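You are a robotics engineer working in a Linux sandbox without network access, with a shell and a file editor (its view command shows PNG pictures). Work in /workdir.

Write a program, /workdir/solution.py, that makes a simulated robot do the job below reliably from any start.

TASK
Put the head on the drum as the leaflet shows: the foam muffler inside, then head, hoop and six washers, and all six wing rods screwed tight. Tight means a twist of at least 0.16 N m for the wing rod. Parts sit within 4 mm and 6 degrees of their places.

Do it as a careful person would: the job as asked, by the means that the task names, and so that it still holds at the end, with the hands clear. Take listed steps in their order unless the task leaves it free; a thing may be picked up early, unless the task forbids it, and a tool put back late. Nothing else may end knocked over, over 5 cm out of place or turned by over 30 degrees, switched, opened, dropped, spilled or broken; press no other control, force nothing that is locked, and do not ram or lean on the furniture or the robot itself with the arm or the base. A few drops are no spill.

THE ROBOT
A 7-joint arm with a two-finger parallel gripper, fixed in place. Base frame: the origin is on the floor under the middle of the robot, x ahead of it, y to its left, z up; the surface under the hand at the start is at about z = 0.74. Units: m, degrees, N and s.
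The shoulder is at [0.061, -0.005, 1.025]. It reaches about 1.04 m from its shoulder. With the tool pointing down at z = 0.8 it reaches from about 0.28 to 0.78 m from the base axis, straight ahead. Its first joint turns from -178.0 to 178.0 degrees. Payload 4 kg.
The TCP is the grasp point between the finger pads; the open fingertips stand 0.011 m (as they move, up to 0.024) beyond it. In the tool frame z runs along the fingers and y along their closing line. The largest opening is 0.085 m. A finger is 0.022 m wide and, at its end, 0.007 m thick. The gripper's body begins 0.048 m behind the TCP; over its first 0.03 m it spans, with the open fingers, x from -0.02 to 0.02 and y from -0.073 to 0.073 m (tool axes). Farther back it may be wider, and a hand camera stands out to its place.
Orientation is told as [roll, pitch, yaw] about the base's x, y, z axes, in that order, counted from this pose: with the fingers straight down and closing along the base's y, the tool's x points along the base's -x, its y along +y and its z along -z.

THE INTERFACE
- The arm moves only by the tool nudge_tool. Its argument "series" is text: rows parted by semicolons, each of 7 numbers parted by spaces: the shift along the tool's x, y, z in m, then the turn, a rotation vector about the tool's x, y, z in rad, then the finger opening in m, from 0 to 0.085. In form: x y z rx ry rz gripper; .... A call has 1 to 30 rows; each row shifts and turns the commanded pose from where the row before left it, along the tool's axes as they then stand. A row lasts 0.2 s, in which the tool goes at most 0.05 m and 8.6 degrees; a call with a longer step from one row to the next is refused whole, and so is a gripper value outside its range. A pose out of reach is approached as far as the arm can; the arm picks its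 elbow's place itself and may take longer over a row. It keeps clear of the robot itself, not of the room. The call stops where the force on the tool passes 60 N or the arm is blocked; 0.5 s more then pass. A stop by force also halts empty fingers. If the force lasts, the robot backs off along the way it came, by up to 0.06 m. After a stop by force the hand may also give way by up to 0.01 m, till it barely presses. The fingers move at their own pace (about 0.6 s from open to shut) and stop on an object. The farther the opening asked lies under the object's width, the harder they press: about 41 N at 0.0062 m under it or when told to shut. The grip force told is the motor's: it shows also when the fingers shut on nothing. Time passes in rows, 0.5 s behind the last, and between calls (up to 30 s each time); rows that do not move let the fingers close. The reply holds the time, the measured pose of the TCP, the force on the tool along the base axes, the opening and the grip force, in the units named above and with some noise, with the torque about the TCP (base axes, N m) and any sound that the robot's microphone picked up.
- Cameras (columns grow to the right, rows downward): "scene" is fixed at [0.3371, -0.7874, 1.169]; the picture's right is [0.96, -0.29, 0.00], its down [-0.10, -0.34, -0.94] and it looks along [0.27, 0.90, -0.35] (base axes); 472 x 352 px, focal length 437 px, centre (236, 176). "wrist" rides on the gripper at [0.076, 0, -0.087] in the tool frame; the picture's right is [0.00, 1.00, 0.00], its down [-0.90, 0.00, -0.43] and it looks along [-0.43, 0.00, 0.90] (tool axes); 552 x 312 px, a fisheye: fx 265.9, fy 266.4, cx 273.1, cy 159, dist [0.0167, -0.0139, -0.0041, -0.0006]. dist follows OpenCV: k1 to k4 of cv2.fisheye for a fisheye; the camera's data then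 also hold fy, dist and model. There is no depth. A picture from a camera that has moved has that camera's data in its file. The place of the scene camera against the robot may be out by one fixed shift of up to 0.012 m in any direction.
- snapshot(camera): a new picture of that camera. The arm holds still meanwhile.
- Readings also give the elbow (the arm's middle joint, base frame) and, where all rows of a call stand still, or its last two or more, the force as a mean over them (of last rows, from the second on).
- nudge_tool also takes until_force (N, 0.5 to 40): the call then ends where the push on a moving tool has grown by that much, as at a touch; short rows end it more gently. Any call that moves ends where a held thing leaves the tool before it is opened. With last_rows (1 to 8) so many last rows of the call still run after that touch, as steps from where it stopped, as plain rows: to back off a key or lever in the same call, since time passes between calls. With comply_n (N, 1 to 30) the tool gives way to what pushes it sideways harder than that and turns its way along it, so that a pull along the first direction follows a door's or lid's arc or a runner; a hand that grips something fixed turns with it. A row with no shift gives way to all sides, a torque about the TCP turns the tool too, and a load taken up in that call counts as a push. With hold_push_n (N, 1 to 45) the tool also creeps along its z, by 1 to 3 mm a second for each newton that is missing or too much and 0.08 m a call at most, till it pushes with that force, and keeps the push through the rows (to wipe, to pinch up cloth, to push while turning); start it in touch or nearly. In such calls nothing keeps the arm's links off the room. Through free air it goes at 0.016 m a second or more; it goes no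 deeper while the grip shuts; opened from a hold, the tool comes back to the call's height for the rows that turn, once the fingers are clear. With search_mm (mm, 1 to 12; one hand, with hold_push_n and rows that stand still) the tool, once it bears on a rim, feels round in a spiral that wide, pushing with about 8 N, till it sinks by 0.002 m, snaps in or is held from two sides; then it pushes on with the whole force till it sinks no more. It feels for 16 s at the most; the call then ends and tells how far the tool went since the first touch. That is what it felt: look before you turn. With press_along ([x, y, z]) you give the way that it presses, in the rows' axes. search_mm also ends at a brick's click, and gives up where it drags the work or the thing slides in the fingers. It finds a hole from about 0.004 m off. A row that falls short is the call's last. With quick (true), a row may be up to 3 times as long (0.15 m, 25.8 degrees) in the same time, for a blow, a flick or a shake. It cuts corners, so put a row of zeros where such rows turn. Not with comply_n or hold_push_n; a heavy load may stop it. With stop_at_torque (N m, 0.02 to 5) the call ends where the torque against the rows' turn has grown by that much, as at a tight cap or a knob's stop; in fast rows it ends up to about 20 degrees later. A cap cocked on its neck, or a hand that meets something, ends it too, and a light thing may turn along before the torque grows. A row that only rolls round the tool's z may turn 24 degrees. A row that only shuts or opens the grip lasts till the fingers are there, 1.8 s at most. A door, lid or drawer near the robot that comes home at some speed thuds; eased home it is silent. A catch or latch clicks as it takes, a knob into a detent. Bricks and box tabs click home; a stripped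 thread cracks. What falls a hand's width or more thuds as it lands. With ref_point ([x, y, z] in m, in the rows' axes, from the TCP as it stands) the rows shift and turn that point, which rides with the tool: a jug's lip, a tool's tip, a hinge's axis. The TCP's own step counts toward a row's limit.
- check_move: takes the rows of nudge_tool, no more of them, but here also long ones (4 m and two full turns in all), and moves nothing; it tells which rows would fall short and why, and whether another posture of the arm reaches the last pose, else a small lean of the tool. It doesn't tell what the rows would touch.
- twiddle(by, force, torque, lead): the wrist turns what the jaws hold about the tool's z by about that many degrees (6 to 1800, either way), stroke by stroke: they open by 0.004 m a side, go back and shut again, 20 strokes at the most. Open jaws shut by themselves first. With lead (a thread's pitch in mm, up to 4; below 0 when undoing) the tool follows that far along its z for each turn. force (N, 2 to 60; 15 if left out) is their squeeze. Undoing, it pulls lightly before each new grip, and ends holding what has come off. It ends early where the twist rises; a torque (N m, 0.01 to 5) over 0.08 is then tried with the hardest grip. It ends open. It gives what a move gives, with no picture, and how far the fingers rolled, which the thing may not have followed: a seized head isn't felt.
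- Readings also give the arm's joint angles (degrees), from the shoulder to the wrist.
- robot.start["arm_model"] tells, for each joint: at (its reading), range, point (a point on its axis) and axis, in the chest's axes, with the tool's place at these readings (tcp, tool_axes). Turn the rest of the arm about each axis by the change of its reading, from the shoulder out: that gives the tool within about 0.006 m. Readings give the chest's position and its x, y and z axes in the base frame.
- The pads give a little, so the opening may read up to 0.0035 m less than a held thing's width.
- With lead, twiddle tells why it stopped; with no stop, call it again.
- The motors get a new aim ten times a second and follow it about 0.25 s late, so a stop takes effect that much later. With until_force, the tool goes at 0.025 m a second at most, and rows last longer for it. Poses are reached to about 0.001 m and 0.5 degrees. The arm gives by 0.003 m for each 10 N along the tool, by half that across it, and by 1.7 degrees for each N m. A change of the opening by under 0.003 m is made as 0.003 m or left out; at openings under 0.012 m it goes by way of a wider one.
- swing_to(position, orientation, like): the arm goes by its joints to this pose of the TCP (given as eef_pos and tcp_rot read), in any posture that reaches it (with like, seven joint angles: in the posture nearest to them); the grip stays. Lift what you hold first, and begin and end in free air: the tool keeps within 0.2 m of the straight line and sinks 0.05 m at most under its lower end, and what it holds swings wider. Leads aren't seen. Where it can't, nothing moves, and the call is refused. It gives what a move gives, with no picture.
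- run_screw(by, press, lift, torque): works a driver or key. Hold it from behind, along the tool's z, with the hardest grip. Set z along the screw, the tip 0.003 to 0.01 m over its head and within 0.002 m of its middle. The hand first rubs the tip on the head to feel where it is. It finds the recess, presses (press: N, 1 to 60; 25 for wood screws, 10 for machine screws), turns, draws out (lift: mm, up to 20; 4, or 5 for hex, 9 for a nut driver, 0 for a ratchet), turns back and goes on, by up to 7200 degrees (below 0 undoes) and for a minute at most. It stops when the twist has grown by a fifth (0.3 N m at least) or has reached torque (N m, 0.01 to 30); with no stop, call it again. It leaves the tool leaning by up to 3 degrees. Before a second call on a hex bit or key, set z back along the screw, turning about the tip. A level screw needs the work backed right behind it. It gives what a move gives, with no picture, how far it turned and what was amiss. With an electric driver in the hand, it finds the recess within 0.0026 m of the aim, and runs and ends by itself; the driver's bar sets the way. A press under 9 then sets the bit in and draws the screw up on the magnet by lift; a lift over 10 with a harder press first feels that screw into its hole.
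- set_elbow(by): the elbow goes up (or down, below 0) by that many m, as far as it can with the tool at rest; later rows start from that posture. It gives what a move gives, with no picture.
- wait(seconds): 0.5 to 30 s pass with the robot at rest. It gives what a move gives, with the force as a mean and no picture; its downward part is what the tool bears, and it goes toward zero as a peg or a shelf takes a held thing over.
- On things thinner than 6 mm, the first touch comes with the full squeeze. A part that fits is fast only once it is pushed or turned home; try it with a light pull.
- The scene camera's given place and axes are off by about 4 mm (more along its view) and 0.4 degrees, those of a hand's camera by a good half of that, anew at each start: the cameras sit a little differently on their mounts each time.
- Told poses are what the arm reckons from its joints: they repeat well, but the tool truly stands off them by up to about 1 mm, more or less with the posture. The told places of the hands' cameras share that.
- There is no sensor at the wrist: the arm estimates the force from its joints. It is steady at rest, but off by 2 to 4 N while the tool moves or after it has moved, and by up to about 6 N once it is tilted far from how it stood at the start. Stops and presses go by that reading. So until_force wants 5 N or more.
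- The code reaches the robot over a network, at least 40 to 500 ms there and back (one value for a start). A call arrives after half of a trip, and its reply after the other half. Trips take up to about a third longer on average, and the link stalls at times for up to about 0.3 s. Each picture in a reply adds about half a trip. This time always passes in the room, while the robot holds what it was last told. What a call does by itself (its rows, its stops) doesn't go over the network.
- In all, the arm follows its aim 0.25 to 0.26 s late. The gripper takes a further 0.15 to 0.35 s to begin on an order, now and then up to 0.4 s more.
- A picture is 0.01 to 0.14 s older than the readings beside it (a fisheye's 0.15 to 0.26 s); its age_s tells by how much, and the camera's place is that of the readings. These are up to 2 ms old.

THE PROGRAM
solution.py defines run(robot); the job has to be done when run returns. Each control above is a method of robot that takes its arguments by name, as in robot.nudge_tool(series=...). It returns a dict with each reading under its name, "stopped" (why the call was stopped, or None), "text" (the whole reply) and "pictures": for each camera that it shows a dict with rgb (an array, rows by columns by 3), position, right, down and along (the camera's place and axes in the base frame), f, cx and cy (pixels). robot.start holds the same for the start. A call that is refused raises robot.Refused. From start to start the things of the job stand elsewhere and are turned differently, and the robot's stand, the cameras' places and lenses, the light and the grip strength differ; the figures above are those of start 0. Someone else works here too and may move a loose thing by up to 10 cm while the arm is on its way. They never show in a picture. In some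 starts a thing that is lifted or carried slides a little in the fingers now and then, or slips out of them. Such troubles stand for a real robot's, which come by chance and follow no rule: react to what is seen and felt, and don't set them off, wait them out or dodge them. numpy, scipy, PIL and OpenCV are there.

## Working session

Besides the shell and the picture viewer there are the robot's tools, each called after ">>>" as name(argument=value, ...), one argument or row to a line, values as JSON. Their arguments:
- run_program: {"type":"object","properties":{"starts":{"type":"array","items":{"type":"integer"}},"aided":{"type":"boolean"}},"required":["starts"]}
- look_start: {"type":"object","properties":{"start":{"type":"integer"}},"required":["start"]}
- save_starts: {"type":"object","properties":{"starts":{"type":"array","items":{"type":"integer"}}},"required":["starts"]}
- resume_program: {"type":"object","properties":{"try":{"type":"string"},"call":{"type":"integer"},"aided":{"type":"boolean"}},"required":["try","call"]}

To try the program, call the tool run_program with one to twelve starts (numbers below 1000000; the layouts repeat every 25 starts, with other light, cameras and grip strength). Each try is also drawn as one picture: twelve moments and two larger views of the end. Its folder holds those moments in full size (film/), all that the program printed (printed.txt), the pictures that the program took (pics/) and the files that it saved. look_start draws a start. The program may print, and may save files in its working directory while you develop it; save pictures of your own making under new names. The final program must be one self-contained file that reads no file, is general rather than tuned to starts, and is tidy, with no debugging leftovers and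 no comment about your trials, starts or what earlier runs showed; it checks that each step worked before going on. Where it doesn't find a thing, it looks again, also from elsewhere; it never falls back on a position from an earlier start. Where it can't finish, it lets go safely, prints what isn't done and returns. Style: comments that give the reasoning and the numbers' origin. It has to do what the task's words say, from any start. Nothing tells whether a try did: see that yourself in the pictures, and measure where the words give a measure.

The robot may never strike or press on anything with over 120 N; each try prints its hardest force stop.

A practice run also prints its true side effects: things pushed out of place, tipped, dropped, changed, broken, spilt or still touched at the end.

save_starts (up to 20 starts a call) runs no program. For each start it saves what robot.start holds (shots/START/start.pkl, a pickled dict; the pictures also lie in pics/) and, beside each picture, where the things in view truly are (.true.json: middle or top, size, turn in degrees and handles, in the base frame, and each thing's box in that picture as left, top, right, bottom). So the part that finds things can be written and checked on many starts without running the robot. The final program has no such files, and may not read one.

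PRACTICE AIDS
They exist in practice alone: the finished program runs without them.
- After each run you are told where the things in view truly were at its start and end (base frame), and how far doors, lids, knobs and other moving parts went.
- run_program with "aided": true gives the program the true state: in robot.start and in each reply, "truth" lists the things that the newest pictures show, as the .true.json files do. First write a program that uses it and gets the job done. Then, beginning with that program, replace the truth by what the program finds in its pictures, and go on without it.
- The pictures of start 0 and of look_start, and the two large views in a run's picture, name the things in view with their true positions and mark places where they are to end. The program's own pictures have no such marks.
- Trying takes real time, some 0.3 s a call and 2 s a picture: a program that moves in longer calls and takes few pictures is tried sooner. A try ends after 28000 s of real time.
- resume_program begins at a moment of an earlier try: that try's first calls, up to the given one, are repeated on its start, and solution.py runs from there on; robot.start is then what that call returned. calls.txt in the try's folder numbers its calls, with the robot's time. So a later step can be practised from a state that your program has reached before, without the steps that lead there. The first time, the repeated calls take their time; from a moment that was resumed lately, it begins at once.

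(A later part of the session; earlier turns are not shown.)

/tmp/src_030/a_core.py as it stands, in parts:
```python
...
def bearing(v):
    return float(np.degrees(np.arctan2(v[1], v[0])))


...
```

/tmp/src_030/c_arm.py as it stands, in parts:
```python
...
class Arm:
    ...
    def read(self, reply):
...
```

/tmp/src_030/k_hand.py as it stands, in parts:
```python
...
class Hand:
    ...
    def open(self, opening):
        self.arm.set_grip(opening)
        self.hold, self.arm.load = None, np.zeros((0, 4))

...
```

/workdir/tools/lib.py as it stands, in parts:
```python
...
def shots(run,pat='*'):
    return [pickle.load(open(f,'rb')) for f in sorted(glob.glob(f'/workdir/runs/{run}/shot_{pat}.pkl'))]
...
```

```bash
cd /workdir; sed -n '279,392p' runs/030_start230/log.txt | grep -v -E "^ +(REJ|rows|SWING)" | sed 's/| p \[[^]]*\]//; s/q \[.*\] t/t/; s/STOP.*/STOP/' | cut -c1-150
```

```text
===== starting rod 4 t 1283.7 cpu 119
      washer tilt 2.7 share 0.86
  ear 3 shot 111 washer-ear [-1.6 -0.9] 1.00 true ear-model [0.1 2.1] ('true washer', array([ 0.6,  1.5, -1.5]), 0)
hole 0 shot 112 t 1293.6 cpu 119
      rod [-142  170  790] hole 0 tilt 0 m 129 s 0.66 err [ 0.3 -1.7 -0.5] tilt 0 yaw -0
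PLAN w 0.007 lean 0 theta 0 cam 0.0 way [0. 0. 1.] inner [0.    0.    0.019] hole 3 heading 0  cpu 125
   down floor 0.0175 off [-0.0001 -0.0001  0.0005]  err [-0.1 -0.1  0.5] F [0.9 0.7 0.8] op 0.0152 0.1 t 1306.3  
   shut  err [-0.2 -0.1  0.7] F [0.9 0.8 0.5] op 0.007 23.2 t 1307.8  
   lifted  err [-0.1  0.2  0.8] F [ 0.5 -0.7 -0.1] op 0.007 23.2 t 1309.6  
   probe [-0. -0.  0.] short 0.0009  err [0.4 0.2 0.9] F [0.6 1.4 3.2] op 0.0067 23.3 t 1319.1  
   drag [3.8 1.5 0. ]
   probe [0. 0. 0.] short 0.0089  err [0. 0. 0.] F [-1.   0.   1.8] op 0.0067 22.8 t 1323.1 STOP
   probe [1.5 0.  0. ] short 0.0109  err [0. 0. 0.] F [-0.6 -1.1  1.6] op 0.0067 22.7 t 1326.4 STOP
   probe [0.5 1.4 0. ] short 0.0091  err [0. 0. 0.] F [-2.4 -1.4  0.8] op 0.0067 23.3 t 1329.8 STOP
   probe [-1.2  0.9  0. ] short 0.0093  err [0. 0. 0.] F [ 0.7 -3.7  0.9] op 0.0067 22.7 t 1333.0 STOP
   probe [-1.2 -0.9  0. ] short 0.0095  err [0. 0. 0.] F [ 2.7 -0.4  0.8] op 0.007 22.4 t 1337.0 STOP
   probe [ 0.5 -1.4  0. ] short 0.0101  err [0. 0. 0.] F [ 0.2 -0.4  1.3] op 0.007 23.0 t 1341.1 STOP
   probe [3. 0. 0.] short 0.0100  err [0. 0. 0.] F [-4.  -4.2  0.7] op 0.007 22.7 t 1344.4 STOP
   probe [2.1 2.1 0. ] short 0.0094  err [0. 0. 0.] F [-0.9 -0.5 -1.4] op 0.007 22.7 t 1347.9 STOP
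   probe [0. 3. 0.] short 0.0095  err [0. 0. 0.] F [ 0.4 -4.2  2.1] op 0.007 22.6 t 1351.1 STOP
   probe [-2.1  2.1  0. ] short 0.0095  err [0. 0. 0.] F [ 1.2 -1.8  1. ] op 0.007 23.3 t 1354.0 STOP
   probe [-3.  0.  0.] short 0.0097  err [0. 0. 0.] F [3.8 1.  1.1] op 0.007 22.5 t 1357.5 STOP
   probe [-2.1 -2.1  0. ] short 0.0116  err [0. 0. 0.] F [1.  0.8 1.5] op 0.007 22.8 t 1360.7 STOP
   probe [-0. -3.  0.] short 0.0099  err [0. 0. 0.] F [ 2.7  2.6 -0.3] op 0.0067 22.7 t 1364.0 STOP
   probe [ 2.1 -2.1  0. ] short 0.0100  err [0. 0. 0.] F [ 0.  -0.6  0.6] op 0.007 22.7 t 1368.0 STOP
MISHAP a rod didn't go into its lug t 1368.8
      washer tilt 2.2 share 0.86
  ear 3 shot 113 washer-ear [0.8 0.3] 1.00 true ear-model [1.4 1.7] ('true washer', array([ 1.2,  1.3, -1.5]), 0)
hole 1 shot 114 t 1393.6 cpu 126
      rod [-142  218  790] hole 1 tilt 0 m 123 s 0.96 err [-0.6 -1.  -0.5] tilt 0 yaw 1
PLAN w 0.007 lean 0 theta 0 cam 0.0 way [0. 0. 1.] inner [0.    0.    0.019] hole 3 heading 0  cpu 131
   down floor 0.0175 off [-0.0008 -0.0003 -0.0001]  err [-0.8 -0.3 -0.1] F [ 0.2  0.9 -0.2] op 0.0152 0.0 t 1411.8  
   shut  err [-0.5 -0.4 -0.1] F [ 0.2  1.1 -0.2] op 0.007 22.8 t 1413.1  
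   lifted  err [-0.7  0.3  0.2] F [ 1.2  1.  -0.6] op 0.0067 23.3 t 1415.1  
   probe [ 0. -0.  0.] short -0.0004  err [ 0.2 -0.  -0.4] F [0.3 0.1 1.2] op 0.0067 22.6 t 1425.2  
   drag [1.3 0.3 0. ]
   probe [0. 0. 0.] short 0.0037  err [0. 0. 0.] F [ 0.9 -0.5  1.4] op 0.0067 23.6 t 1429.1 STOP
   turns 1.96 off [ 1.2 -1.6  0.5]  err [ 1.2 -1.6  0.5] F [ 2.3 -1.9  1.1] op 0.007 22.6 t 1468.8  
      pull rise 0.0 force 6.1
===== starting rod 1 t 1484.3 cpu 132
      washer tilt 1.1 share 0.86
  ear 0 shot 115 washer-ear [-1.1  0.9] 1.00 true ear-model [0.9 1.9] ('true washer', array([ 1.1,  1.3, -1.5]), 0)
hole 2 shot 116 t 1498.3 cpu 132
      rod [-142  263  790] hole 2 tilt 0 m 130 s 0.77 err [-0.8 -2.5 -0.5] tilt 0 yaw -0
PLAN w 0.007 lean 0 theta 0 cam 0.0 way [0. 0. 1.] inner [0.    0.    0.019] hole 0 heading 0  cpu 137
   down floor 0.0175 off [-0.0001  0.0002 -0.0012]  err [-0.1  0.2 -1.2] F [1.5 0.5 1.3] op 0.0152 0.1 t 1509.7  
   shut  err [-0.2  0.4 -0.7] F [1.5 0.5 1.6] op 0.0067 22.7 t 1511.0  
   lifted  err [-0.1  0.3  0.7] F [ 0.6  0.4 -0.9] op 0.0067 22.4 t 1512.8  
   probe [-0. -0.  0.] short 0.0001  err [-0.   0.2  0.1] F [0.1 1.1 0. ] op 0.0067 22.7 t 1522.7  
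   drag [-0.9  0.7  0. ]
   probe [0. 0. 0.] short 0.0031  err [0.1 0.5 3.1] F [-1.4 -3.5  4.6] op 0.007 22.5 t 1526.9  
   turns 1.75 off [2.3 0.2 0.4]  err [2.3 0.2 0.4] F [ 5.   4.2 -0.8] op 0.007 22.5 t 1568.2  
   turns 2.25 off [2.4 0.1 1. ]  err [2.4 0.1 1. ] F [4.5 1.6 1.5] op 0.007 22.7 t 1580.6  
      pull rise 0.5 force 2.3
===== starting rod 3 t 1596.6 cpu 137
      washer tilt 2.8 share 0.81
  ear 2 shot 117 washer-ear [-0.1 -0.3] 1.00 true ear-model [0.6 0.9] ('true washer', array([ 0.7,  1.1, -1.5]), 0)
hole 3 shot 118 t 1607.8 cpu 138
      rod [-142  311  790] hole 3 tilt 0 m 128 s 0.74 err [-0.5 -0.9 -0.5] tilt 0 yaw -1
PLAN w 0.007 lean 0 theta 0 cam 0.0 way [0. 0. 1.] inner [0.    0.    0.019] hole 2 heading 0  cpu 142
   down floor 0.0175 off [ 0.0008 -0.0001 -0.0006]  err [ 0.8 -0.1 -0.6] F [-0.9 -0.7  0.7] op 0.0152 0.0 t 1624.4  
   shut  err [ 0.5 -0.  -0.3] F [-0.8 -0.7  0.7] op 0.0067 22.8 t 1625.8  
   lifted  err [-0.5  0.1 -0.3] F [ 1.3 -0.9 -1.4] op 0.007 22.9 t 1627.7  
   probe [ 0. -0.  0.] short -0.0009  err [-0.1 -0.3 -0.9] F [ 2.9 -1.2  1.4] op 0.0067 22.6 t 1637.9  
   drag [0. 0. 0.]
   probe [0. 0. 0.] short 0.0075  err [0. 0. 0.] F [ 0.9 -1.2  1. ] op 0.0067 22.9 t 1640.9 STOP
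   probe [1.5 0.  0. ] short 0.0075  err [0. 0. 0.] F [ 0.5 -1.5  1.2] op 0.007 22.9 t 1644.4 STOP
   probe [0.5 1.4 0. ] short 0.0078  err [0. 0. 0.] F [1.  0.3 1.7] op 0.007 22.9 t 1647.9 STOP
   probe [-1.2  0.9  0. ] short 0.0078  err [0. 0. 0.] F [1.9 0.  1.3] op 0.0067 22.9 t 1651.5 STOP
   probe [-1.2 -0.9  0. ] short 0.0082  err [0. 0. 0.] F [0.5 0.3 0.2] op 0.0067 23.1 t 1655.4 STOP
   probe [ 0.5 -1.4  0. ] short 0.0092  err [0. 0. 0.] F [0.1 2.1 0.4] op 0.0067 23.5 t 1659.0 STOP
   probe [3. 0. 0.] short 0.0095  err [0. 0. 0.] F [-1.2  1.2  1. ] op 0.0067 22.8 t 1662.5 STOP
   probe [2.1 2.1 0. ] short 0.0090  err [0. 0. 0.] F [-0.7 -0.3  0. ] op 0.007 22.6 t 1666.0 STOP
   probe [0. 3. 0.] short 0.0083  err [0. 0. 0.] F [ 0.5 -1.1  1.5] op 0.007 22.6 t 1669.5 STOP
   probe [-2.1  2.1  0. ] short 0.0091  err [0. 0. 0.] F [2.1 0.  1.7] op 0.0067 22.7 t 1673.0 STOP
   probe [-3.  0.  0.] short 0.0093  err [0. 0. 0.] F [1.6 0.6 1.1] op 0.0067 23.0 t 1676.4 STOP
   probe [-2.1 -2.1  0. ] short 0.0083  err [0. 0. 0.] F [1.9 1.2 1. ] op 0.007 23.0 t 1679.7 STOP
   probe [-0. -3.  0.] short 0.0078  err [0. 0. 0.] F [2.6 1.7 1. ] op 0.0067 22.5 t 1683.3 STOP
   probe [ 2.1 -2.1  0. ] short 0.0096  err [0. 0. 0.] F [-2.2  1.8  0.6] op 0.0067 22.9 t 1686.8 STOP
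MISHAP a rod didn't go into its lug t 1687.6
      washer tilt 1.9 share 0.80
  ear 2 shot 119 washer-ear [-1.8 -4.5] 1.00 true ear-model [ 1. -0.] ('true washer', array([ 0.4,  1.3, -1.5]), 0)
hole 4 shot 120 t 1720.2 cpu 143
      rod [-143  358  790] hole 4 tilt 0 m 126 s 0.77 err [-0.  -1.  -0.5] tilt 0 yaw 1
PLAN w 0.007 lean 15 theta 15 cam 0.3 way [0. 0. 1.] inner [0.0001 0.     0.0189] hole 2 heading 5  cpu 147
   down floor 0.0149 off [-0.0002  0.0004 -0.0002]  err [-0.2  0.4 -0.2] F [ 0.6 -0.9  0.3] op 0.0152 0.1 t 1736.7  
   shut  err [-0.2  0.2 -0.2] F [ 1.2 -1.3 -0.1] op 0.007 22.6 t 1737.9  
   lifted  err [-0.2  0.3  0.3] F [ 1.1 -2.2 -0.4] op 0.0067 23.3 t 1739.8  
   probe [ 0.  0. -0.] short 0.0004  err [-0.1  0.4  0.4] F [0.3 0.  0.2] op 0.007 22.3 t 1749.5  
   drag [0. 0. 0.]
   probe [0. 0. 0.] short 0.0054  err [0. 0. 0.] F [ 1.8 -0.9  1. ] op 0.007 22.5 t 1753.6 STOP
   turns 2.08 off [ 1.5 -1.  -0.4]  err [ 1.5 -1.  -0.4] F [ 4.3 -3.8  0.1] op 0.007 22.7 t 1809.6  
      pull rise 0.1 force 5.9
===== starting rod 6 t 1825.0 cpu 148
      washer tilt 1.9 share 0.91
  ear 5 shot 121 washer-ear [-1.9 -2. ] 1.00 true ear-model [0.5 0.8] ('true washer', array([ 0.2,  1.5, -1.5]), 0)
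hole 5 shot 122 t 1842.5 cpu 148
      rod [-142  405  790] hole 5 tilt 0 m 121 s 0.80 err [ 0.  -0.6 -0.5] tilt 0 yaw 0
PLAN w 0.032 lean 15 theta 15 cam 0.3 way [0. 0. 1.] inner [0.0001 0.     0.018 ] hole 5 heading 120  cpu 152
   down floor 0.0149 off [-0.0004  0.0003 -0.0007]  err [-0.4  0.3 -0.7] F [0.6 1.1 0.9] op 0.04 0.0 t 1857.1  
   shut  err [-0.1  0.4 -0.1] F [0.2 0.8 1.1] op 0.0318 22.6 t 1858.4  
   lifted  err [0.3 0.1 0.3] F [ 1.3 -0.8 -0.9] op 0.0318 23.0 t 1860.3  
   probe [-0.  0.  0.] short 0.0180  err [0. 0. 0.] F [1.2 0.3 0.2] op 0.0318 22.5 t 1869.9 STOP
   probe [-2.   3.5  0. ] short 0.0195  err [0. 0. 0.] F [ 0.4 -1.2  0.3] op 0.0318 22.8 t 1874.6 STOP
   probe [ 2.  -3.5 -0. ] short -0.0001  err [-0.1 -0.8 -0.1] F [1.2 1.8 1.6] op 0.0318 22.9 t 1881.1  
   drag [0. 0. 0.]
   probe [0. 0. 0.] short 0.0022  err [0.1 0.2 2.2] F [0.4 2.6 1.4] op 0.0318 22.8 t 1885.1  
   turns 1.71 off [-2.9  3.6 -0.2]  err [-2.9  3.6 -0.2] F [-1.4  3.3 -0.2] op 0.007 22.3 t 1938.6  
   turns 2.21 off [-2.9  3.7  0.8]  err [-2.9  3.7  0.8] F [-1.   1.2 -0.3] op 0.007 22.8 t 1949.5  
      pull rise 0.0 force 5.6
===== starting rod 2 t 1964.9 cpu 152
      washer tilt 3.4 share 0.82
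  ear 1 shot 123 washer-ear [-0.9 -5.5] 1.00 true ear-model [0.7 1.8] ('true washer', array([ 1. ,  1.4, -1.5]), 0)
      washer tilt 1.3 share 0.89
```

```bash
cd /workdir; cat > /tmp/a.py <<'E'
import glob,re,sys,numpy as np
for d in sorted(glob.glob('/workdir/runs/%s_*'%sys.argv[1])):
    T=open(d+'/log.txt').read(); 
    if '===== starting' not in T: continue
    L=T[T.index('===== starting'):].split('\n'); out=[]; cur=None
    for l in L:
        if l.startswith('===== tight'): break
        m=re.match(r'===== starting rod (\d)',l)
        if m: out.append('\n   r'+m[1]); cur=None
        m=re.match(r'PLAN w ([\d.]+) lean (\d+)',l)
        if m: out.append(' {%s%s}'%('F' if m[1]=='0.007' else 'E' if m[1]=='0.032' else '?',m[2]))
        m=re.match(r'\s+drag \[(.*)\]',l)
        if m: out.append(' d(%s)'%','.join(m[1].split()[:2]))
        m=re.match(r'\s+probe \[(.*?)\] short ([-\d.]+)',l)
        if m: out.append(' %.1f'%(float(m[2])*1000))
        m=re.match(r'\s+turns ([\d.]+) off \[(.*?)\]',l)
        if m: out.append(' T(%s)'%','.join(m[2].split()))
        if l.startswith('MISHAP'): out.append(' X')
        if 'searched' in l: out.append(' S')
    print(d[-3:],re.sub(r'\n +',' | ',''.join(out))[:900])
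E
cp /tmp/a.py tools/ins.py; python3 tools/ins.py 030
```

```text
216  | r4 {F0} -0.8 d(0.4,-1.6) 3.0 T(-0.3,0.7,0.5) | r1 {F0} -0.9 d(0.,-0.1) 4.0 T(0.1,-0.8,0.6) | r3 {F0} -0.8 d(0.,0.) 3.4 T(-0.3,-0.4,0.1) | r6 {F0} 0.1 d(0.,-0.) 3.7 T(-0.2,-0.5,0.2) | r2 {F0} -0.3 d(0.,0.) 4.0 T(0.2,0.6,0.6) | r5 {F0} -1.2 d(0.,-0.) 4.3 T(-0.5,0.1,0.6)
217  | r4 {F0} 0.0 d(1.1,-0.3) 3.8 T(-0.1,-0.4,0.1) | r1 {F0} -1.0 d(-0.,-0.6) 3.4 T(0.,0.5,0.1) | r3 {F0} -1.1 d(0.,0.) 3.6 T(-0.1,-1.1,0.4) | r6 {F0} -0.6 d(0.,-0.) 3.3 T(-0.1,0.8,0.6) | r2 {F0} 0.3 d(0.,0.) 5.0 T(0.1,-0.8,0.8) | r5 {F0} -0.1 d(0.,0.) 4.2 T(-0.2,0.2,0.2)
218  | r4 {F0} -0.9 d(-0.1,-1.1) 3.4 T(0.,-0.5,0.2) | r1 {F0} -0.7 d(0.,-0.9) 3.3 T(-0.2,-0.5,0.3) | r3 {F0} -1.4 d(0.,0.) 4.3 T(-0.1,0.3,0.4) | r6 {F0} 0.0 d(0.,-0.) 4.5 T(0.1,-0.3,0.8) | r2 {F0} -1.1 d(0.,0.) 3.8 T(-0.3,0.9,1.2) | r5 {F0} -1.1 d(0.,-0.) 3.1 T(-0.6,-0.2,0.3)
219  | r4 {F0} -1.2 d(-0.3,-0.4) 2.6 T(-0.2,-0.4,0.1) | r1 {F0} -0.6 d(0.,-0.8) 5.9 6.0 7.1 6.1 6.1 6.4 7.1 7.5 9.5 7.8 6.3 7.2 6.6 8.1 X {F0} -0.3 d(-0.,3.9) 4.2 T(0.,-1.4,0.7) | r3 {F0} -0.6 d(0.,0.) 3.8 T(-0.3,-1.6,0.2) | r6 {F0} -0.5 d(0.,-0.) 4.2 T(-0.3,-2.8,0.4) | r2 {F0} -0.2 d(0.,0.) 7.6 7.5 7.6 7.6 8.1 8.2 9.9 9.8 9.5 7.7 7.7 8.1 9.3 9.8 X {E51} 0.1 {F0} 20.4 20.3 20.5 11.5 20.6 X {F0} -0.1 d(0.,0.) 2.6 T(-0.3,0.8,-0.4) | r5 {F0} -0.8 d(0.,-0.) 3.5 T(-0.6,0.,0.3)
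220  | r4 {F0} -0.7 d(0.2,0.6) 3.8 T(-0.4,-0.7,-0.5) | r1 {F0} -0.6 d(0.1,-3.1) 3.1 T(0.3,0.3,0.2) | r3 {F0} -0.2 d(0.,0.) 3.5 T(0.4,-1.9,-0.3) | r6 {F0} -2.0 d(0.,-0.) 4.2 T(-0.1,0.5,0.4) | r2 {F0} -0.3 d(0.,0.) 3.8 T(0.1,-0.6,0.7) | r5 {F0} -0.7 d(0.,0.) 3.7 T(0.3,-0.2,0.4)
222  | r4 {F0} -1.2 d(-0.2,-1.7) 3.9 T(-0.1,-1.9,-0.) | r1 {F0} -0.5 d(0.,-1.3) 6.3 6.1 6.3 6.0 7.8 6.2 6.5 9.4 9.4 9.4 8.2 6.5 6.5 6.3 X 5.0 4.8 4.9 4.7 2.1 {F0} -0.5 d(-0.,1.) 3.3 T(0.7,-0.5,1.2) | r3 {F0} -1.0 d(0.,0.) 6.1 7.7 8.0 6.2 6.2 8.4 8.2 9.4 9.3 9.2 6.3 6.3 7.5 7.5 X {F0} -1.5 d(0.,0.) 5.1 T(-1.3,3.9,0.6) | r6 X X 1.0 {F0} -0.6 d(0.,-0.) 6.3 6.5 6.5 7.8 6.6 6.4 8.9 9.5 9.6 9.2 6.6 6.5 8.7 8.8 X {F0} 15.7 20.7 20.7 20.7 11.6 X {F0} -0.6 d(0.,0.) 3.2 T(-0.2,-0.9,1.) | r2 {F0} -1.7 d(0.,0.) 3.7 T(-0.1,-0.6,0.6) T(0.,-0.6,0.2) | r5 {F0} -0.2 d(0.,0.) 3.6 T(-0.2,-0.7,0.1)
223  | r4 {F0} -0.8 d(0.5,-0.1) 3.6 T(-0.1,0.3,-0.) | r1 {F0} -1.2 d(0.,-0.1) 3.5 T(-0.1,0.4,0.2) | r3 {F0} 0.0 d(0.,0.) 3.8 T(-0.1,-0.6,0.4) T(-0.1,-0.7,-0.2) | r6 {F0} -0.4 d(0.,-0.) 3.5 T(0.1,-0.4,-0.4) | r2 {F0} -0.1 d(0.,0.) 3.5 T(0.3,-0.3,0.3) | r5 {F15} 0.3 d(0.,-0.) 3.8 T(-0.6,-0.1,0.7)
225  | r4 {F0} -0.9 d(-1.5,1.1) 3.5 T(0.,-0.3,-0.2) | r1 {F0} -1.4 d(0.,-0.2) 3.6 T(-0.1,-0.8,0.1) | r3 {F0} -0.6 d(0.,0.) 3.1 T(-0.2,-0.6,-0.1) | r6 {F0} -0.3 d(0.,0.) 3.9 T(-0.4,0.,-0.3) | r2 {F0} -2.3 d(0.,0.) 3.6 T(-0.2,0.9,0.2) | r5 {F0} -1.1 d(0.,0.) 2.3 T(-0.7,0.,-0.)
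226  | r4 {F0} -0.1 d(-1.4,-0.8) 3.6 T(-0.3,-0.5,0.8) | r1 {F0} -0.3 d(0.,-0.8) 3.4 T(0.4,1.3,1.1) | r3 {F0} -0.4 d(0.,0.) 3.5 T(0.4,-1.,0.9) | r6 {F0} -0.8 d(0.,-0.) 3.1 T(0.1,-1.6,0.9) | r2 {F0} 0.3 d(0.,0.) 3.6 T(0.4,1.2,0.3) | r5 {F0} -1.2 d(0.,0.) 4.7 T(0.1,-0.7,0.6)
227  | r4 {F0} -1.0 d(0.7,2.2) 3.6 T(-0.4,0.1,-0.1) | r1 {F0} -0.5 d(-0.,3.5) 2.4 T(-0.3,1.9,1.3) | r3 {F0} -1.2 d(0.,0.) 4.0 T(-0.3,2.5,0.2) | r6 {F0} -1.4 d(0.,0.) 2.9 T(0.4,2.6,1.2) | r2 {F0} 0.1 d(0.,0.) 2.4 T(-0.1,2.1,1.1) | r5 {F0} -0.4 d(0.,0.) 4.3 T(0.,0.2,0.7) T(0.,0.,1.)
230  | r4 {F0} 0.9 d(3.8,1.5) 8.9 10.9 9.1 9.3 9.5 10.1 10.0 9.4 9.5 9.5 9.7 11.6 9.9 10.0 X {F0} -0.4 d(1.3,0.3) 3.7 T(1.2,-1.6,0.5) | r1 {F0} 0.1 d(-0.9,0.7) 3.1 T(2.3,0.2,0.4) T(2.4,0.1,1.) | r3 {F0} -0.9 d(0.,0.) 7.5 7.5 7.8 7.8 8.2 9.2 9.5 9.0 8.3 9.1 9.3 8.3 7.8 9.6 X {F15} 0.4 d(0.,0.) 5.4 T(1.5,-1.,-0.4) | r6 {E15} 18.0 19.5 -0.1 d(0.,0.) 2.2 T(-2.9,3.6,-0.2) T(-2.9,3.7,0.8) | r2 {F0} -1.0 d(0.,0.) 3.3 T(1.,-0.4,1.) | r5
236  | r4 {F0} -0.3 d(0.9,0.9) 3.7 T(-0.2,-0.8,0.1) | r1 {F0} -1.4 d(0.3,5.4) 3.0 T(-0.1,-0.6,0.2) | r3 {F0} -0.8 d(0.,0.) 3.6 T(-0.5,0.6,0.1) | r6 {F0} -1.6 d(0.,-0.) 3.3 T(-0.5,-0.8,1.) | r2 {F0} -0.6 d(0.,0.) 3.9 T(-0.3,1.,0.3) | r5 {F0} -1.0 d(0.,0.) 5.3 T(-0.6,-1.3,0.5)
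```

```bash
cd /workdir; sed -n '/===== starting rod 4/,$p' runs/028_start175/log.txt | grep -v -E "^ +(REJ|rows|SWING)" | sed 's/q \[.*\] t/t/; s/STOP.*/STOP/' | cut -c1-170 | head -50; echo; sed -n '/===== starting rod 6/,/===== starting rod 2/p' runs/030_start222/log.txt | grep -v -E "^ +(REJ|rows|SWING|probe)" | sed 's/| p \[[^]]*\]//;s/q \[.*\] t/t/; s/STOP.*/STOP/' | cut -c1-170 | head -90
```

```text
===== starting rod 4 t 939.5 cpu 74
      washer tilt 1.7 share 0.93
  ear 3 shot 101 washer-ear [-1.  -1.1] 1.00 true ear-model [ 0.6 -0.6] ('true washer', array([ 0.3, -0.2, -1.5]), 0)
next rod shot 102 t 948.8 cpu 75
      rod [-142  170  789] hole 0 tilt 0 m 133 s 0.94 err [-0.4  0.2 -0.5] tilt 0 yaw 0
PLAN w 0.007 lean 0 theta 0 cam 0.0 way [0. 0. 1.] inner [0.    0.    0.019] hole 3 heading 0  cpu 80
   down floor 0.0175 off [-0.0001  0.0001 -0.0004] | p [0.5655 0.2353 0.8336] err [-0.1  0.1 -0.4] F [-0.3  1.   2.7] op 0.0151 0.0 t 966.8  
   shut | p [0.5656 0.2353 0.8338] err [-0.   0.1 -0.2] F [-0.1  0.8  2.9] op 0.0073 23.8 t 968.1  
   lifted | p [0.5654 0.2354 0.8893] err [-0.2  0.2  0.3] F [0.8 0.5 1.4] op 0.0067 24.5 t 969.9  
   probe [ 0. -0.  0.] short -0.0002 | p [0.4999 0.0487 0.8928] err [ 0.2 -0.5 -0.2] F [0.4 0.7 3.4] op 0.0067 23.5 t 977.3  
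   drag [2.3 2.4 0. ]
   rod down [ 1.7  3.1 -7.5] | p [0.5014 0.0523 0.8855] err [0. 0. 0.] F [1.2 0.7 3.2] op 0.0073 23.8 t 980.9 STOP
   turns 2.08 off [-0.3 -0.7  0. ] | p [0.5017 0.0509 0.8834] err [-0.3 -0.7  0. ] F [ 1.6 -3.2  1. ] op 0.0067 23.8 t 1030.9  
      pull rise 0.0 force 6.0
===== starting rod 1 t 1045.2 cpu 81
      washer tilt 2.0 share 0.89
  ear 0 shot 103 washer-ear [0.7 0.3] 1.00 true ear-model [0.8 0.2] ('true washer', array([ 0. , -0.1, -1.5]), 0)
next rod shot 104 t 1058.0 cpu 81
      rod [-143  217  789] hole 1 tilt 0 m 137 s 0.89 err [-0.8  0.2 -0.5] tilt 0 yaw 0
PLAN w 0.007 lean 0 theta 0 cam 0.0 way [0. 0. 1.] inner [0.    0.    0.019] hole 0 heading 0  cpu 86
   down floor 0.0175 off [-0.0001  0.0001 -0.0006] | p [0.5651 0.2823 0.8334] err [-0.1  0.1 -0.6] F [0.5 0.5 3.8] op 0.0151 0.2 t 1076.0  
   shut | p [0.5651 0.2823 0.8336] err [-0.1  0.1 -0.4] F [0.5 0.6 3.8] op 0.0067 23.3 t 1077.3  
   lifted | p [0.5653 0.2818 0.8888] err [ 0.1 -0.4 -0.2] F [1.4 0.4 1.6] op 0.0067 24.1 t 1079.1  
   probe [ 0. -0.  0.] short -0.0004 | p [0.7429 0.0652 0.8926] err [-0.1  0.1 -0.4] F [0.6 0.6 1.8] op 0.0067 23.8 t 1087.8  
   drag [ 0.7 -1.2  0. ]
   rod down [ 1.  -1.4 -4.6] | p [0.744  0.0637 0.8884] err [0. 0. 0.] F [1.1 0.4 2.8] op 0.0067 24.1 t 1090.7 STOP
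   no wing | p [0.744  0.0638 0.8854] err [ 0.3 -0.1 -0.1] F [0.3 1.3 2.8] op 0.0 19.6 t 1098.2  
MISHAP the fingers missed a wing t 1101.3
      wing share 0.40 merit 0.63 inside 0.00
  wing 0 shot 105 None ('true', array([7.3, 9.1]), 0.838, 48) ('shell', [0.622, 0.059, 0.791], -87.0)
      wing share 0.39 merit 0.48 inside 0.00
  wing 0 shot 106 None ('true', array([7.3, 9.1]), 0.838, 48) ('shell', [0.622, 0.059, 0.791], -87.0)
   round 0.80 0.78 [0.6225 0.0573 0.8278] tilt 1.3
  located hoop shot 108 [-0.0854 -0.0081  0.828 ] true-model [-0.5  0.7  0. ] tilt 0/0.0 yaw 0.6 | free 0.78 [ 0.1  0.1 -0.4] tilt 1.5
      wing share 0.43 merit 0.65 inside 0.00
  wing 0 shot 109 None ('true', array([ 6.3, 11.6]), 0.838, 48) ('shell', [0.622, 0.059, 0.791], -87.0)
      washer tilt 2.3 share 0.63
  ear 0 shot 110 washer-ear [4.6 8.1] 0.00 true ear-model [-5.1 -6.1] ('true washer', array([1.1, 0.5, 3.5]), 47)
      washer tilt 2.8 share 0.59
  ear 0 shot 111 washer-ear [5.1 8.1] 0.00 true ear-model [-5.6 -6.1] ('true washer', array([0.6, 0.6, 3.5]), 47)
   round 0.83 0.80 [0.6226 0.0576 0.8278] tilt 1.1
  located hoop shot 113 [-0.0854 -0.0078  0.828 ] true-model [-0.5  0.4  0. ] tilt 0/0.0 yaw 0.7 | free 0.79 [ 0.1  0.1 -0.2] tilt 1.2
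      washer tilt 8.6 share 0.57
  ear 0 shot 114 washer-ear [4.7 7.9] 0.00 true ear-model [-5.3 -6.1] ('true washer', array([0.9, 0.6, 3.5]), 47)
      stray [ 0.688  -0.0436  0.8341] [-0.04  0.02 -1.  ] share 0.75 gap -0.0030 2
      stray [0.679  0.1648 0.8345] [-0.27  0.24 -0.93] share 0.73 gap -0.0026 3
      stray [0.7499 0.0715 0.8383] [-0.25  0.55 -0.79] share 0.60 gap 0.0023 3
      stray [ 0.6829 -0.0466  0.8218] [ 0.15  0.03 -0.99] share 0.82 gap -0.0023 1
      stray [ 0.6732 -0.0516  0.8049] [-0.85 -0.51 -0.15] share 0.68 gap 0.0008 1
      stray [ 0.6697 -0.0515  0.788 ] [ 0.29 -0.47 -0.83] share 0.50 gap 0.0014 1

===== starting rod 6 t 1657.8 cpu 126
      washer tilt 1.1 share 0.83
  ear 5 shot 125 washer-ear [-5.9  7.2] 1.00 true ear-model [ 4.2 -7.1] ('true washer', array([-0.1, -1.3,  1.5]), 0)
      washer tilt 5.0 share 0.87
  ear 5 shot 126 washer-ear [-5.6  6.4] 1.00 true ear-model [ 3.9 -6.2] ('true washer', array([-0.4, -0.5,  1.5]), 0)
   round 0.80 0.80 [0.6208 0.0608 0.8278] tilt 0.8
  located hoop shot 128 [-0.0371 -0.0042  0.828 ] true-model [-0.8 -0.8  0. ] tilt 0/0.0 yaw -0.5 | free 0.82 [0.  0.  0.4] tilt 0.7
      washer tilt 1.7 share 0.77
  ear 5 shot 129 washer-ear [-6.2  5.9] 1.00 true ear-model [ 4.6 -7.2] ('true washer', array([ 0.3, -1.5,  1.5]), 0)
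      stray [ 0.6783 -0.037   0.8362] [-0.02  0.04 -1.  ] share 0.75 gap -0.0005 3
      stray [ 0.5646 -0.0471  0.8397] [-0.28 -0.51 -0.82] share 0.66 gap -0.0051 2
      stray [ 0.5599 -0.0474  0.8217] [-0.19 -0.11 -0.98] share 0.66 gap -0.0025 2
      stray [ 0.6836 -0.0431  0.8197] [-0.99 -0.11 -0.  ] share 0.47 gap -0.0024 3
      stray [0.7383 0.0543 0.8409] [ 0.01 -1.   -0.1 ] share 0.89 gap -0.0037 1
      stray [ 0.67   -0.0373  0.8535] [ 0.46 -0.87  0.2 ] share 0.43 gap 0.0016 3
      stray [0.7445 0.0748 0.8221] [-0.03 -0.05 -1.  ] share 0.93 gap -0.0020 1
      stray [ 0.5565 -0.0532  0.8029] [-0.52 -0.85  0.08] share 0.48 gap -0.0037 2
      stray [ 0.5549 -0.0389  0.8177] [ 0.89 -0.42 -0.19] share 0.43 gap -0.0011 2
  stray shot 132 [ 0.0206 -0.1019  0.8362] tilt 3 ('true', array([-0.3, -1. , -0.7]), 0)
   down floor 0.0802 off [0.0001 0.0005 0.0002]  err [0.1 0.5 0.2] F [ 0.3 -0.3  1.1] op 0.0304 0.1 t 1715.9  
   shut  err [-0.1  0.1  0.3] F [-2.   0.4  1.3] op 0.0183 18.4 t 1721.5  
   lifted  err [-1.9  2.4 -8.3] F [ -2.4   2.8 -11.4] op 0.0189 20.5 t 1723.2  
MISHAP a thing slipped from the fingers t 1723.2
   DROPPED [ 0.6764 -0.0346  0.9004] [('drum head', [0.624, 0.059, 0.841], 10), ('sleeve washer', [0.743, 0.061, 0.857], 11), ('drum hoop', [0.623, 0.059, 0.847], 11), ('
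  ear 5 shot 133 bare 0.38 true ear-model [  3.8 -15.5] False
  ear 5 shot 134 bare 0.30 true ear-model [  6.  -16.1] False
   round 0.82 0.81 [0.628  0.048  0.8282] tilt 0.8
  located hoop shot 136 [-0.0298 -0.017   0.828 ] true-model [-0. -1.  0.] tilt 0/0.0 yaw -0.4 | free 0.86 [-0.1 -0.   0.7] tilt 0.5
  ear 5 shot 137 bare 0.83 true ear-model [-0.2 -0.4] False
      stray [ 0.5679 -0.0579  0.8339] [ 0.05  0.   -1.  ] share 0.78 gap -0.0024 3
      stray [0.7412 0.032  0.8463] [ 0.22  0.53 -0.82] share 0.93 gap 0.0009 1
      stray [ 0.5606 -0.0537  0.8199] [ 0.85 -0.52 -0.06] share 0.44 gap -0.0024 2
      stray [ 0.5574 -0.069   0.804 ] [ 0.63  0.77 -0.  ] share 0.41 gap -0.0010 2
      stray [ 0.5748 -0.0529  0.8527] [ 0.33 -0.4  -0.85] share 0.39 gap 0.0033 3
      stray [0.7549 0.0666 0.8213] [ 0.33  0.47 -0.82] share 0.93 gap 0.0023 1
      stray [ 0.5553 -0.0724  0.7875] [-0.26  0.5  -0.83] share 0.34 gap 0.0021 2
      stray [ 0.5572 -0.0751  0.7719] [-0.87  0.48 -0.09] share 0.24 gap 0.0043 2
      stray [ 0.5591 -0.0681  0.8241] [-0.07 -0.07 -0.99] share 0.26 gap -0.0021 3
      stray [0.745  0.043  0.8388] [ 0.25  0.49 -0.84] share 1.00 gap -0.0050 1
      stray [ 0.7399 -0.0745  0.7638] [ 0.07 -1.   -0.  ] share 0.41 gap 0.0018 2
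      stray [ 0.5584 -0.0596  0.83  ] [ 0.63  0.03 -0.77] share 0.26 gap -0.0046 3
      stray [0.7502 0.0563 0.8287] [ 0.02  0.03 -1.  ] share 0.95 gap -0.0049 1
      stray [0.689  0.1522 0.8332] [-0.04  0.08 -1.  ] share 0.82 gap -0.0030 3
      stray [ 0.5676 -0.0573  0.8334] [-0.01 -0.09 -1.  ] share 0.81 gap -0.0023 3
      stray [0.6888 0.1518 0.831 ] [-0.02  0.   -1.  ] share 0.80 gap -0.0032 3
      stray [ 0.7415 -0.0748  0.7622] [ 0.41 -0.91  0.04] share 0.81 gap 0.0001 3
      stray [ 0.5665 -0.0515  0.8528] [-0.16  0.47 -0.87] share 0.41 gap 0.0063 3
      stray [ 0.5676 -0.0576  0.8306] [ 0.04 -0.05 -1.  ] share 0.75 gap -0.0024 3
      stray [0.7478 0.0517 0.8399] [-0.45  0.89  0.06] share 0.55 gap -0.0053 3
      stray [ 0.5653 -0.0379  0.7942] [ 0.   -1.    0.03] share 0.53 gap -0.0045 3
      stray [ 0.7409 -0.0753  0.763 ] [ 0.24 -0.97  0.04] share 0.87 gap 0.0009 3
      stray [ 0.7002 -0.0738  0.8336] [-0.45  0.89  0.06] share 0.20 gap 0.0027 3
  stray shot 173 [ 0.0832 -0.1401  0.763 ] tilt 92 ('true', array([-0.3, -0.2, -1. ]), 90)
PLAN washer False 0.016 lean 6 [ 0.3875 -0.1947  0.751 ]
   down floor 0.0004 off [ 0.0013  0.0007 -0.0006]  err [1.3 0.7 3.7] F [-0.4 -0.3  4.9] op 0.0248 0.0 t 1935.2  
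   shut  err [1.6 0.8 3.9] F [1.  0.6 3.4] op 0.0161 32.3 t 1936.4  
   lifted  err [-0.2 -0.3  0.7] F [ 0.   0.8 -0.8] op 0.0161 31.8 t 1938.3  
      stray [ 0.3824 -0.1959  0.749 ] [ 0.72 -0.69 -0.  ] share 0.79 gap 0.0010 3
  stray shot 176 [-0.2751 -0.2612  0.749 ] tilt 90 ('true', array([-0.5, -0. , -0.9]), 90)
PLAN washer True 0.016 lean 16 [ 0.3875 -0.1547  0.757 ]
   down floor 0.0007 off [ 0.0002 -0.0003 -0.0008]  err [0. 0. 0.] F [ 0.  -0.9 -0.4] op 0.0245 0.0 t 1979.3 STOP
   shut  err [ 0.1 -0.1 -0. ] F [ 0.  -1.6 -1.1] op 0.017 31.5 t 1981.2  
   lifted  err [-0.4  0.8  0.3] F [ 1.1  0.1 -1.4] op 0.017 31.8 t 1983.2  
   REFUSED [-75.   6. -44. 120.   2.  40. 165.] [-77.  67.  -0. 116. 116. -73.   3.]
      stray [ 0.3884 -0.1534  0.7481] [ 0.02 -0.04 -1.  ] share 0.93 gap 0.0005 3
  stray shot 179 [-0.2692 -0.2187  0.7481] tilt 3 ('true', array([-0.4, -0.5, -0.6]), 0)
   down floor 0.0061 off [ 0.0005 -0.0002  0.0002]  err [ 0.5 -0.2  0.2] F [ 1.1 -0.9 -0.9] op 0.0295 0.2 t 2025.3  
   shut  err [ 0.1 -0.2 -0.6] F [ 1.  -1.2 -0.8] op 0.0152 13.0 t 2026.5  
   lifted  err [ 0.1 -0.3  0. ] F [ 0.3 -0.8 -0.4] op 0.0152 13.1 t 2028.2  
MISHAP the move was stopped: stopped in row 10: the held thing left the tool; the commanded pose is now the measured one t 2030.6
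   DROPPED [ 0.4745 -0.1426  0.8989] [('drum head', [0.628, 0.047, 0.824], 0), ('drum hoop', [0.628, 0.047, 0.829], 0), ('sleeve washer', [0.568, -0.058, 0.831], 0), ('sl
  ear 5 shot 180 bare 0.84 true ear-model [ 0.  -0.4] False
      stray [ 0.4563 -0.1479  0.7486] [ 0.01 -0.04 -1.  ] share 0.75 gap 0.0010 3
      stray [ 0.456  -0.1481  0.7475] [ 0.01 -0.11 -0.99] share 0.84 gap -0.0003 3
  stray shot 192 [-0.2015 -0.2133  0.7475] tilt 7 ('true', array([-0. , -0.8, -0. ]), 0)
   down floor 0.0055 off [ 0.0002 -0.0002 -0.    ]  err [ 0.2 -0.2 -0. ] F [-0.1  0.3 -0.3] op 0.0304 0.1 t 2097.4  
   shut  err [ 0.1 -0.1 -0. ] F [-0.5 -0.3 -0.2] op 0.0152 12.7 t 2098.7  
   lifted  err [0.1 0.2 0.8] F [ 0.3 -0.5  0.2] op 0.0152 12.3 t 2100.5  
      washer tilt 4.4 share 0.83
  ear 5 shot 193 washer-ear [-0.9  0.5] 1.00 true ear-model [ 0.1 -1.9] ('true washer', array([-0.4, -1.2, -1.5]), 0)
hole 5 shot 194 t 2123.9 cpu 164
      rod [-142  405  789] hole 5 tilt 0 m 134 s 0.81 err [ 0.4 -0.1 -0.5] tilt 0 yaw 1
PLAN w 0.007 lean 0 theta 0 cam 0.0 way [0. 0. 1.] inner [0.    0.    0.019] hole 5 heading 0  cpu 167
   down floor 0.0175 off [ 0.0004  0.0003 -0.0004]  err [ 0.4  0.3 -0.4] F [-0.4 -0.3 -0.7] op 0.0149 0.1 t 2132.3  
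   shut  err [ 0.4  0.4 -0.2] F [-0.3 -0.2  0.1] op 0.0068 31.5 t 2133.5  
   lifted  err [-0.2  0.4  0.2] F [ 0.  -1.6  0. ] op 0.0068 31.8 t 2135.3  
   drag [ 0. -0.  0.]
MISHAP a rod didn't go into its lug t 2196.9
      washer tilt 18.6 share 0.72
  ear 5 shot 195 washer-ear [-1.9  0.1] 0.00 true ear-model [-0.9 -0.5] ('true washer', array([ 0.6, -1.7,  0.5]), 25)
```

```bash
cd /workdir; for s in 219 222 230; do grep -n -E "^ +drag" -A1 runs/030_start$s/log.txt | grep -E "short 0.00(5[5-9]|[6-9])" | sed 's/q \[.*\] t/t/; s/STOP.*/STOP/' | cut -c1-170; done; head -3 runs/030_start222/calls.txt | cut -c1-200; cat > /tmp/a.py <<'E'
exec(open('/workdir/tools/lib.py').read())
for run,lo,hi in (('030_start222',95,126),):
    for n in range(lo,hi):
        s=shots(run,'%03d'%n)[0]; T=s['truth']; h=[t for t in T if 'hoop' in t['name']]
        if not h: continue
        h=h[0]; c=np.array(h['centre'])
        print(n,s['t'],h['centre'],h['yaw'],h['tilt'],[(round(bearing(np.array(t['centre'])-c)),round(np.linalg.norm((np.array(t['centre'])-c)[:2])*1000),round(t['centre'][2]*1000),t['tilt']) for t in T if 'washer' in t['name'] and t['centre'][2]>.8])
E
python3 /tmp/a.py
```

```text
332-   probe [0. 0. 0.] short 0.0059 | p [0.7433 0.0603 0.8879] err [0. 0. 0.] F [ 0.5 -0.7  2.5] op 0.0067 27.8 t 1509.7 STOP
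399-   probe [0. 0. 0.] short 0.0076 | p [0.6771 0.1645 0.8896] err [0. 0. 0.] F [ 0.9 -1.6  2.5] op 0.0067 27.8 t 1922.0 STOP
252-   probe [0. 0. 0.] short 0.0063 | p [0.7428 0.0612 0.8883] err [0. 0. 0.] F [ 0.1 -0.6  2.8] op 0.0068 31.6 t 1118.2 STOP
340-   probe [0. 0. 0.] short 0.0061 | p [0.5588 0.1637 0.8881] err [0. 0. 0.] F [ 0.3 -0.8  0.5] op 0.0071 31.8 t 1501.8 STOP
460-   probe [0. 0. 0.] short 0.0063 | p [ 0.6887 -0.0562  0.8883] err [0. 0. 0.] F [0.8 0.1 1.2] op 0.0068 32.3 t 2150.2 STOP
290-   probe [0. 0. 0.] short 0.0089 | p [0.2806 0.394  0.8909] err [0. 0. 0.] F [-1.   0.   1.8] op 0.0067 22.8 t 1323.1 STOP
344-   probe [0. 0. 0.] short 0.0075 | p [0.2335 0.5049 0.8895] err [0. 0. 0.] F [ 0.9 -1.2  1. ] op 0.0067 22.9 t 1640.9 STOP
1 1.1 s wait
2 1.1 s snapshot
3 9.4 s nudge_tool
95 891.4 [0.622, 0.061, 0.829] -29.0 0 [(0, 122, 831, 0), (60, 122, 831, 0), (120, 121, 831, 0)]
96 912.8 [0.622, 0.061, 0.829] -29.0 0 [(0, 122, 831, 0), (60, 122, 831, 0), (-180, 121, 831, 0), (120, 121, 831, 0)]
97 917.2 [0.622, 0.061, 0.829] -29.0 0 [(0, 122, 831, 0), (60, 122, 831, 0), (-180, 121, 831, 0), (120, 121, 831, 0)]
98 921.8 [0.622, 0.061, 0.829] -29.0 0 [(0, 122, 831, 0), (60, 122, 831, 0), (-180, 121, 831, 0), (120, 121, 831, 0)]
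99 943.4 [0.622, 0.061, 0.829] -29.0 0 [(0, 122, 831, 0), (60, 122, 831, 0), (-180, 121, 831, 0), (120, 121, 831, 0), (-119, 121, 831, 0)]
100 948.7 [0.622, 0.061, 0.829] -29.0 0 [(0, 122, 831, 0), (60, 122, 831, 0), (-180, 121, 831, 0), (120, 121, 831, 0), (-119, 121, 831, 0)]
101 953.6 [0.622, 0.061, 0.829] -29.0 0 [(0, 122, 831, 0), (60, 122, 831, 0), (-180, 121, 831, 0), (120, 121, 831, 0), (-119, 121, 831, 0)]
102 974.4 [0.622, 0.061, 0.829] -29.0 0 [(0, 122, 831, 0), (60, 122, 831, 0), (-180, 120, 831, 0), (120, 121, 831, 0), (-119, 121, 831, 0), (-59, 121, 831, 0)]
103 978.9 [0.622, 0.061, 0.829] -29.0 0 [(0, 122, 831, 0), (60, 122, 831, 0), (-180, 120, 831, 0), (120, 121, 831, 0), (-119, 121, 831, 0), (-59, 121, 831, 0)]
104 983.8 [0.622, 0.061, 0.829] -29.0 0 [(0, 122, 831, 0), (60, 122, 831, 0), (-180, 120, 831, 0), (120, 121, 831, 0), (-119, 121, 831, 0), (-59, 121, 831, 0)]
105 1079.4 [0.622, 0.06, 0.829] -29.0 0 [(1, 121, 831, 0), (62, 122, 831, 0), (-179, 121, 831, 0), (121, 122, 831, 0), (-119, 121, 831, 0), (-59, 120, 831, 0)]
106 1083.8 [0.622, 0.06, 0.829] -29.0 0 [(1, 121, 831, 0), (62, 122, 831, 0), (-179, 121, 831, 0), (121, 122, 831, 0), (-119, 121, 831, 0), (-59, 120, 831, 0)]
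107 1192.6 [0.622, 0.058, 0.829] -29.0 0 [(0, 116, 834, 0), (61, 121, 831, 0), (-180, 121, 831, 0), (121, 122, 831, 0), (-119, 120, 831, 0), (-59, 121, 831, 0)]
108 1196.6 [0.622, 0.058, 0.829] -29.0 0 [(0, 116, 834, 0), (61, 121, 831, 0), (-180, 121, 831, 0), (121, 122, 831, 0), (-119, 120, 831, 0), (-59, 121, 831, 0)]
109 1201.1 [0.622, 0.058, 0.829] -29.0 0 [(0, 116, 834, 0), (61, 121, 831, 0), (-180, 121, 831, 0), (121, 122, 831, 0), (-119, 120, 831, 0), (-59, 121, 831, 0)]
110 1205.3 [0.622, 0.058, 0.829] -29.0 0 [(0, 116, 834, 0), (61, 121, 831, 0), (-180, 121, 831, 0), (121, 122, 831, 0), (-119, 120, 831, 0), (-59, 121, 831, 0)]
111 1210.9 [0.622, 0.058, 0.829] -29.0 0 [(0, 116, 834, 0), (61, 121, 831, 0), (-180, 121, 831, 0), (121, 122, 831, 0), (-119, 120, 831, 0), (-59, 121, 831, 0)]
112 1214.9 [0.622, 0.058, 0.829] -29.0 0 [(0, 116, 834, 0), (61, 121, 831, 0), (-180, 121, 831, 0), (121, 122, 831, 0), (-119, 120, 831, 0), (-59, 121, 831, 0)]
113 1218.9 [0.622, 0.058, 0.829] -29.0 0 [(0, 116, 834, 0), (61, 121, 831, 0), (-180, 121, 831, 0), (121, 122, 831, 0), (-119, 120, 831, 0), (-59, 121, 831, 0)]
114 1223.4 [0.622, 0.058, 0.829] -29.0 0 [(0, 116, 834, 0), (61, 121, 831, 0), (-180, 121, 831, 0), (121, 122, 831, 0), (-119, 120, 831, 0), (-59, 121, 831, 0)]
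115 1306.6 [0.622, 0.058, 0.829] -29.0 0 [(61, 121, 831, 0), (-180, 121, 831, 0), (121, 122, 831, 0), (-119, 120, 831, 0), (-59, 120, 831, 0)]
116 1313.2 [0.622, 0.058, 0.829] -29.0 0 [(61, 121, 831, 0), (-180, 121, 831, 0), (121, 122, 831, 0), (-119, 120, 831, 0), (-59, 120, 831, 0)]
117 1318.5 [0.622, 0.058, 0.829] -29.0 0 [(61, 121, 831, 0), (-180, 121, 831, 0), (121, 122, 831, 0), (-119, 120, 831, 0), (-59, 120, 831, 0)]
118 1356.2 [0.622, 0.059, 0.829] -29.0 0 [(0, 121, 831, 0), (61, 120, 831, 0), (-179, 121, 831, 0), (121, 121, 831, 0), (-119, 121, 831, 0), (-59, 121, 831, 0)]
119 1362.0 [0.622, 0.059, 0.829] -29.0 0 [(0, 121, 831, 0), (61, 120, 831, 0), (-179, 121, 831, 0), (121, 121, 831, 0), (-119, 121, 831, 0), (-59, 121, 831, 0)]
120 1459.6 [0.622, 0.059, 0.829] -29.0 0 [(1, 121, 831, 0), (62, 122, 831, 0), (-179, 121, 831, 0), (121, 122, 831, 0), (-119, 120, 831, 0), (-59, 120, 831, 0)]
121 1468.0 [0.622, 0.059, 0.829] -29.0 0 [(1, 121, 831, 0), (62, 122, 831, 0), (-179, 121, 831, 0), (121, 122, 831, 0), (-119, 120, 831, 0), (-59, 120, 831, 0)]
122 1563.4 [0.621, 0.059, 0.829] -28.0 0 [(2, 121, 831, 1), (62, 120, 831, 0), (-178, 121, 831, 0), (121, 119, 833, 21), (-118, 121, 831, 0), (-58, 121, 831, 0)]
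123 1572.9 [0.621, 0.059, 0.829] -28.0 0 [(2, 121, 831, 1), (62, 120, 831, 0), (-178, 121, 831, 0), (121, 119, 833, 21), (-118, 121, 831, 0), (-58, 121, 831, 0)]
124 1577.4 [0.621, 0.059, 0.829] -28.0 0 [(2, 121, 831, 1), (62, 120, 831, 0), (-178, 121, 831, 0), (121, 119, 833, 21), (-118, 121, 831, 0), (-58, 121, 831, 0)]
125 1666.5 [0.62, 0.06, 0.829] -29.0 0 [(1, 121, 831, 0), (61, 121, 831, 0), (-179, 121, 831, 0), (121, 121, 831, 0), (-119, 121, 831, 0), (-59, 114, 834, 0)]
```

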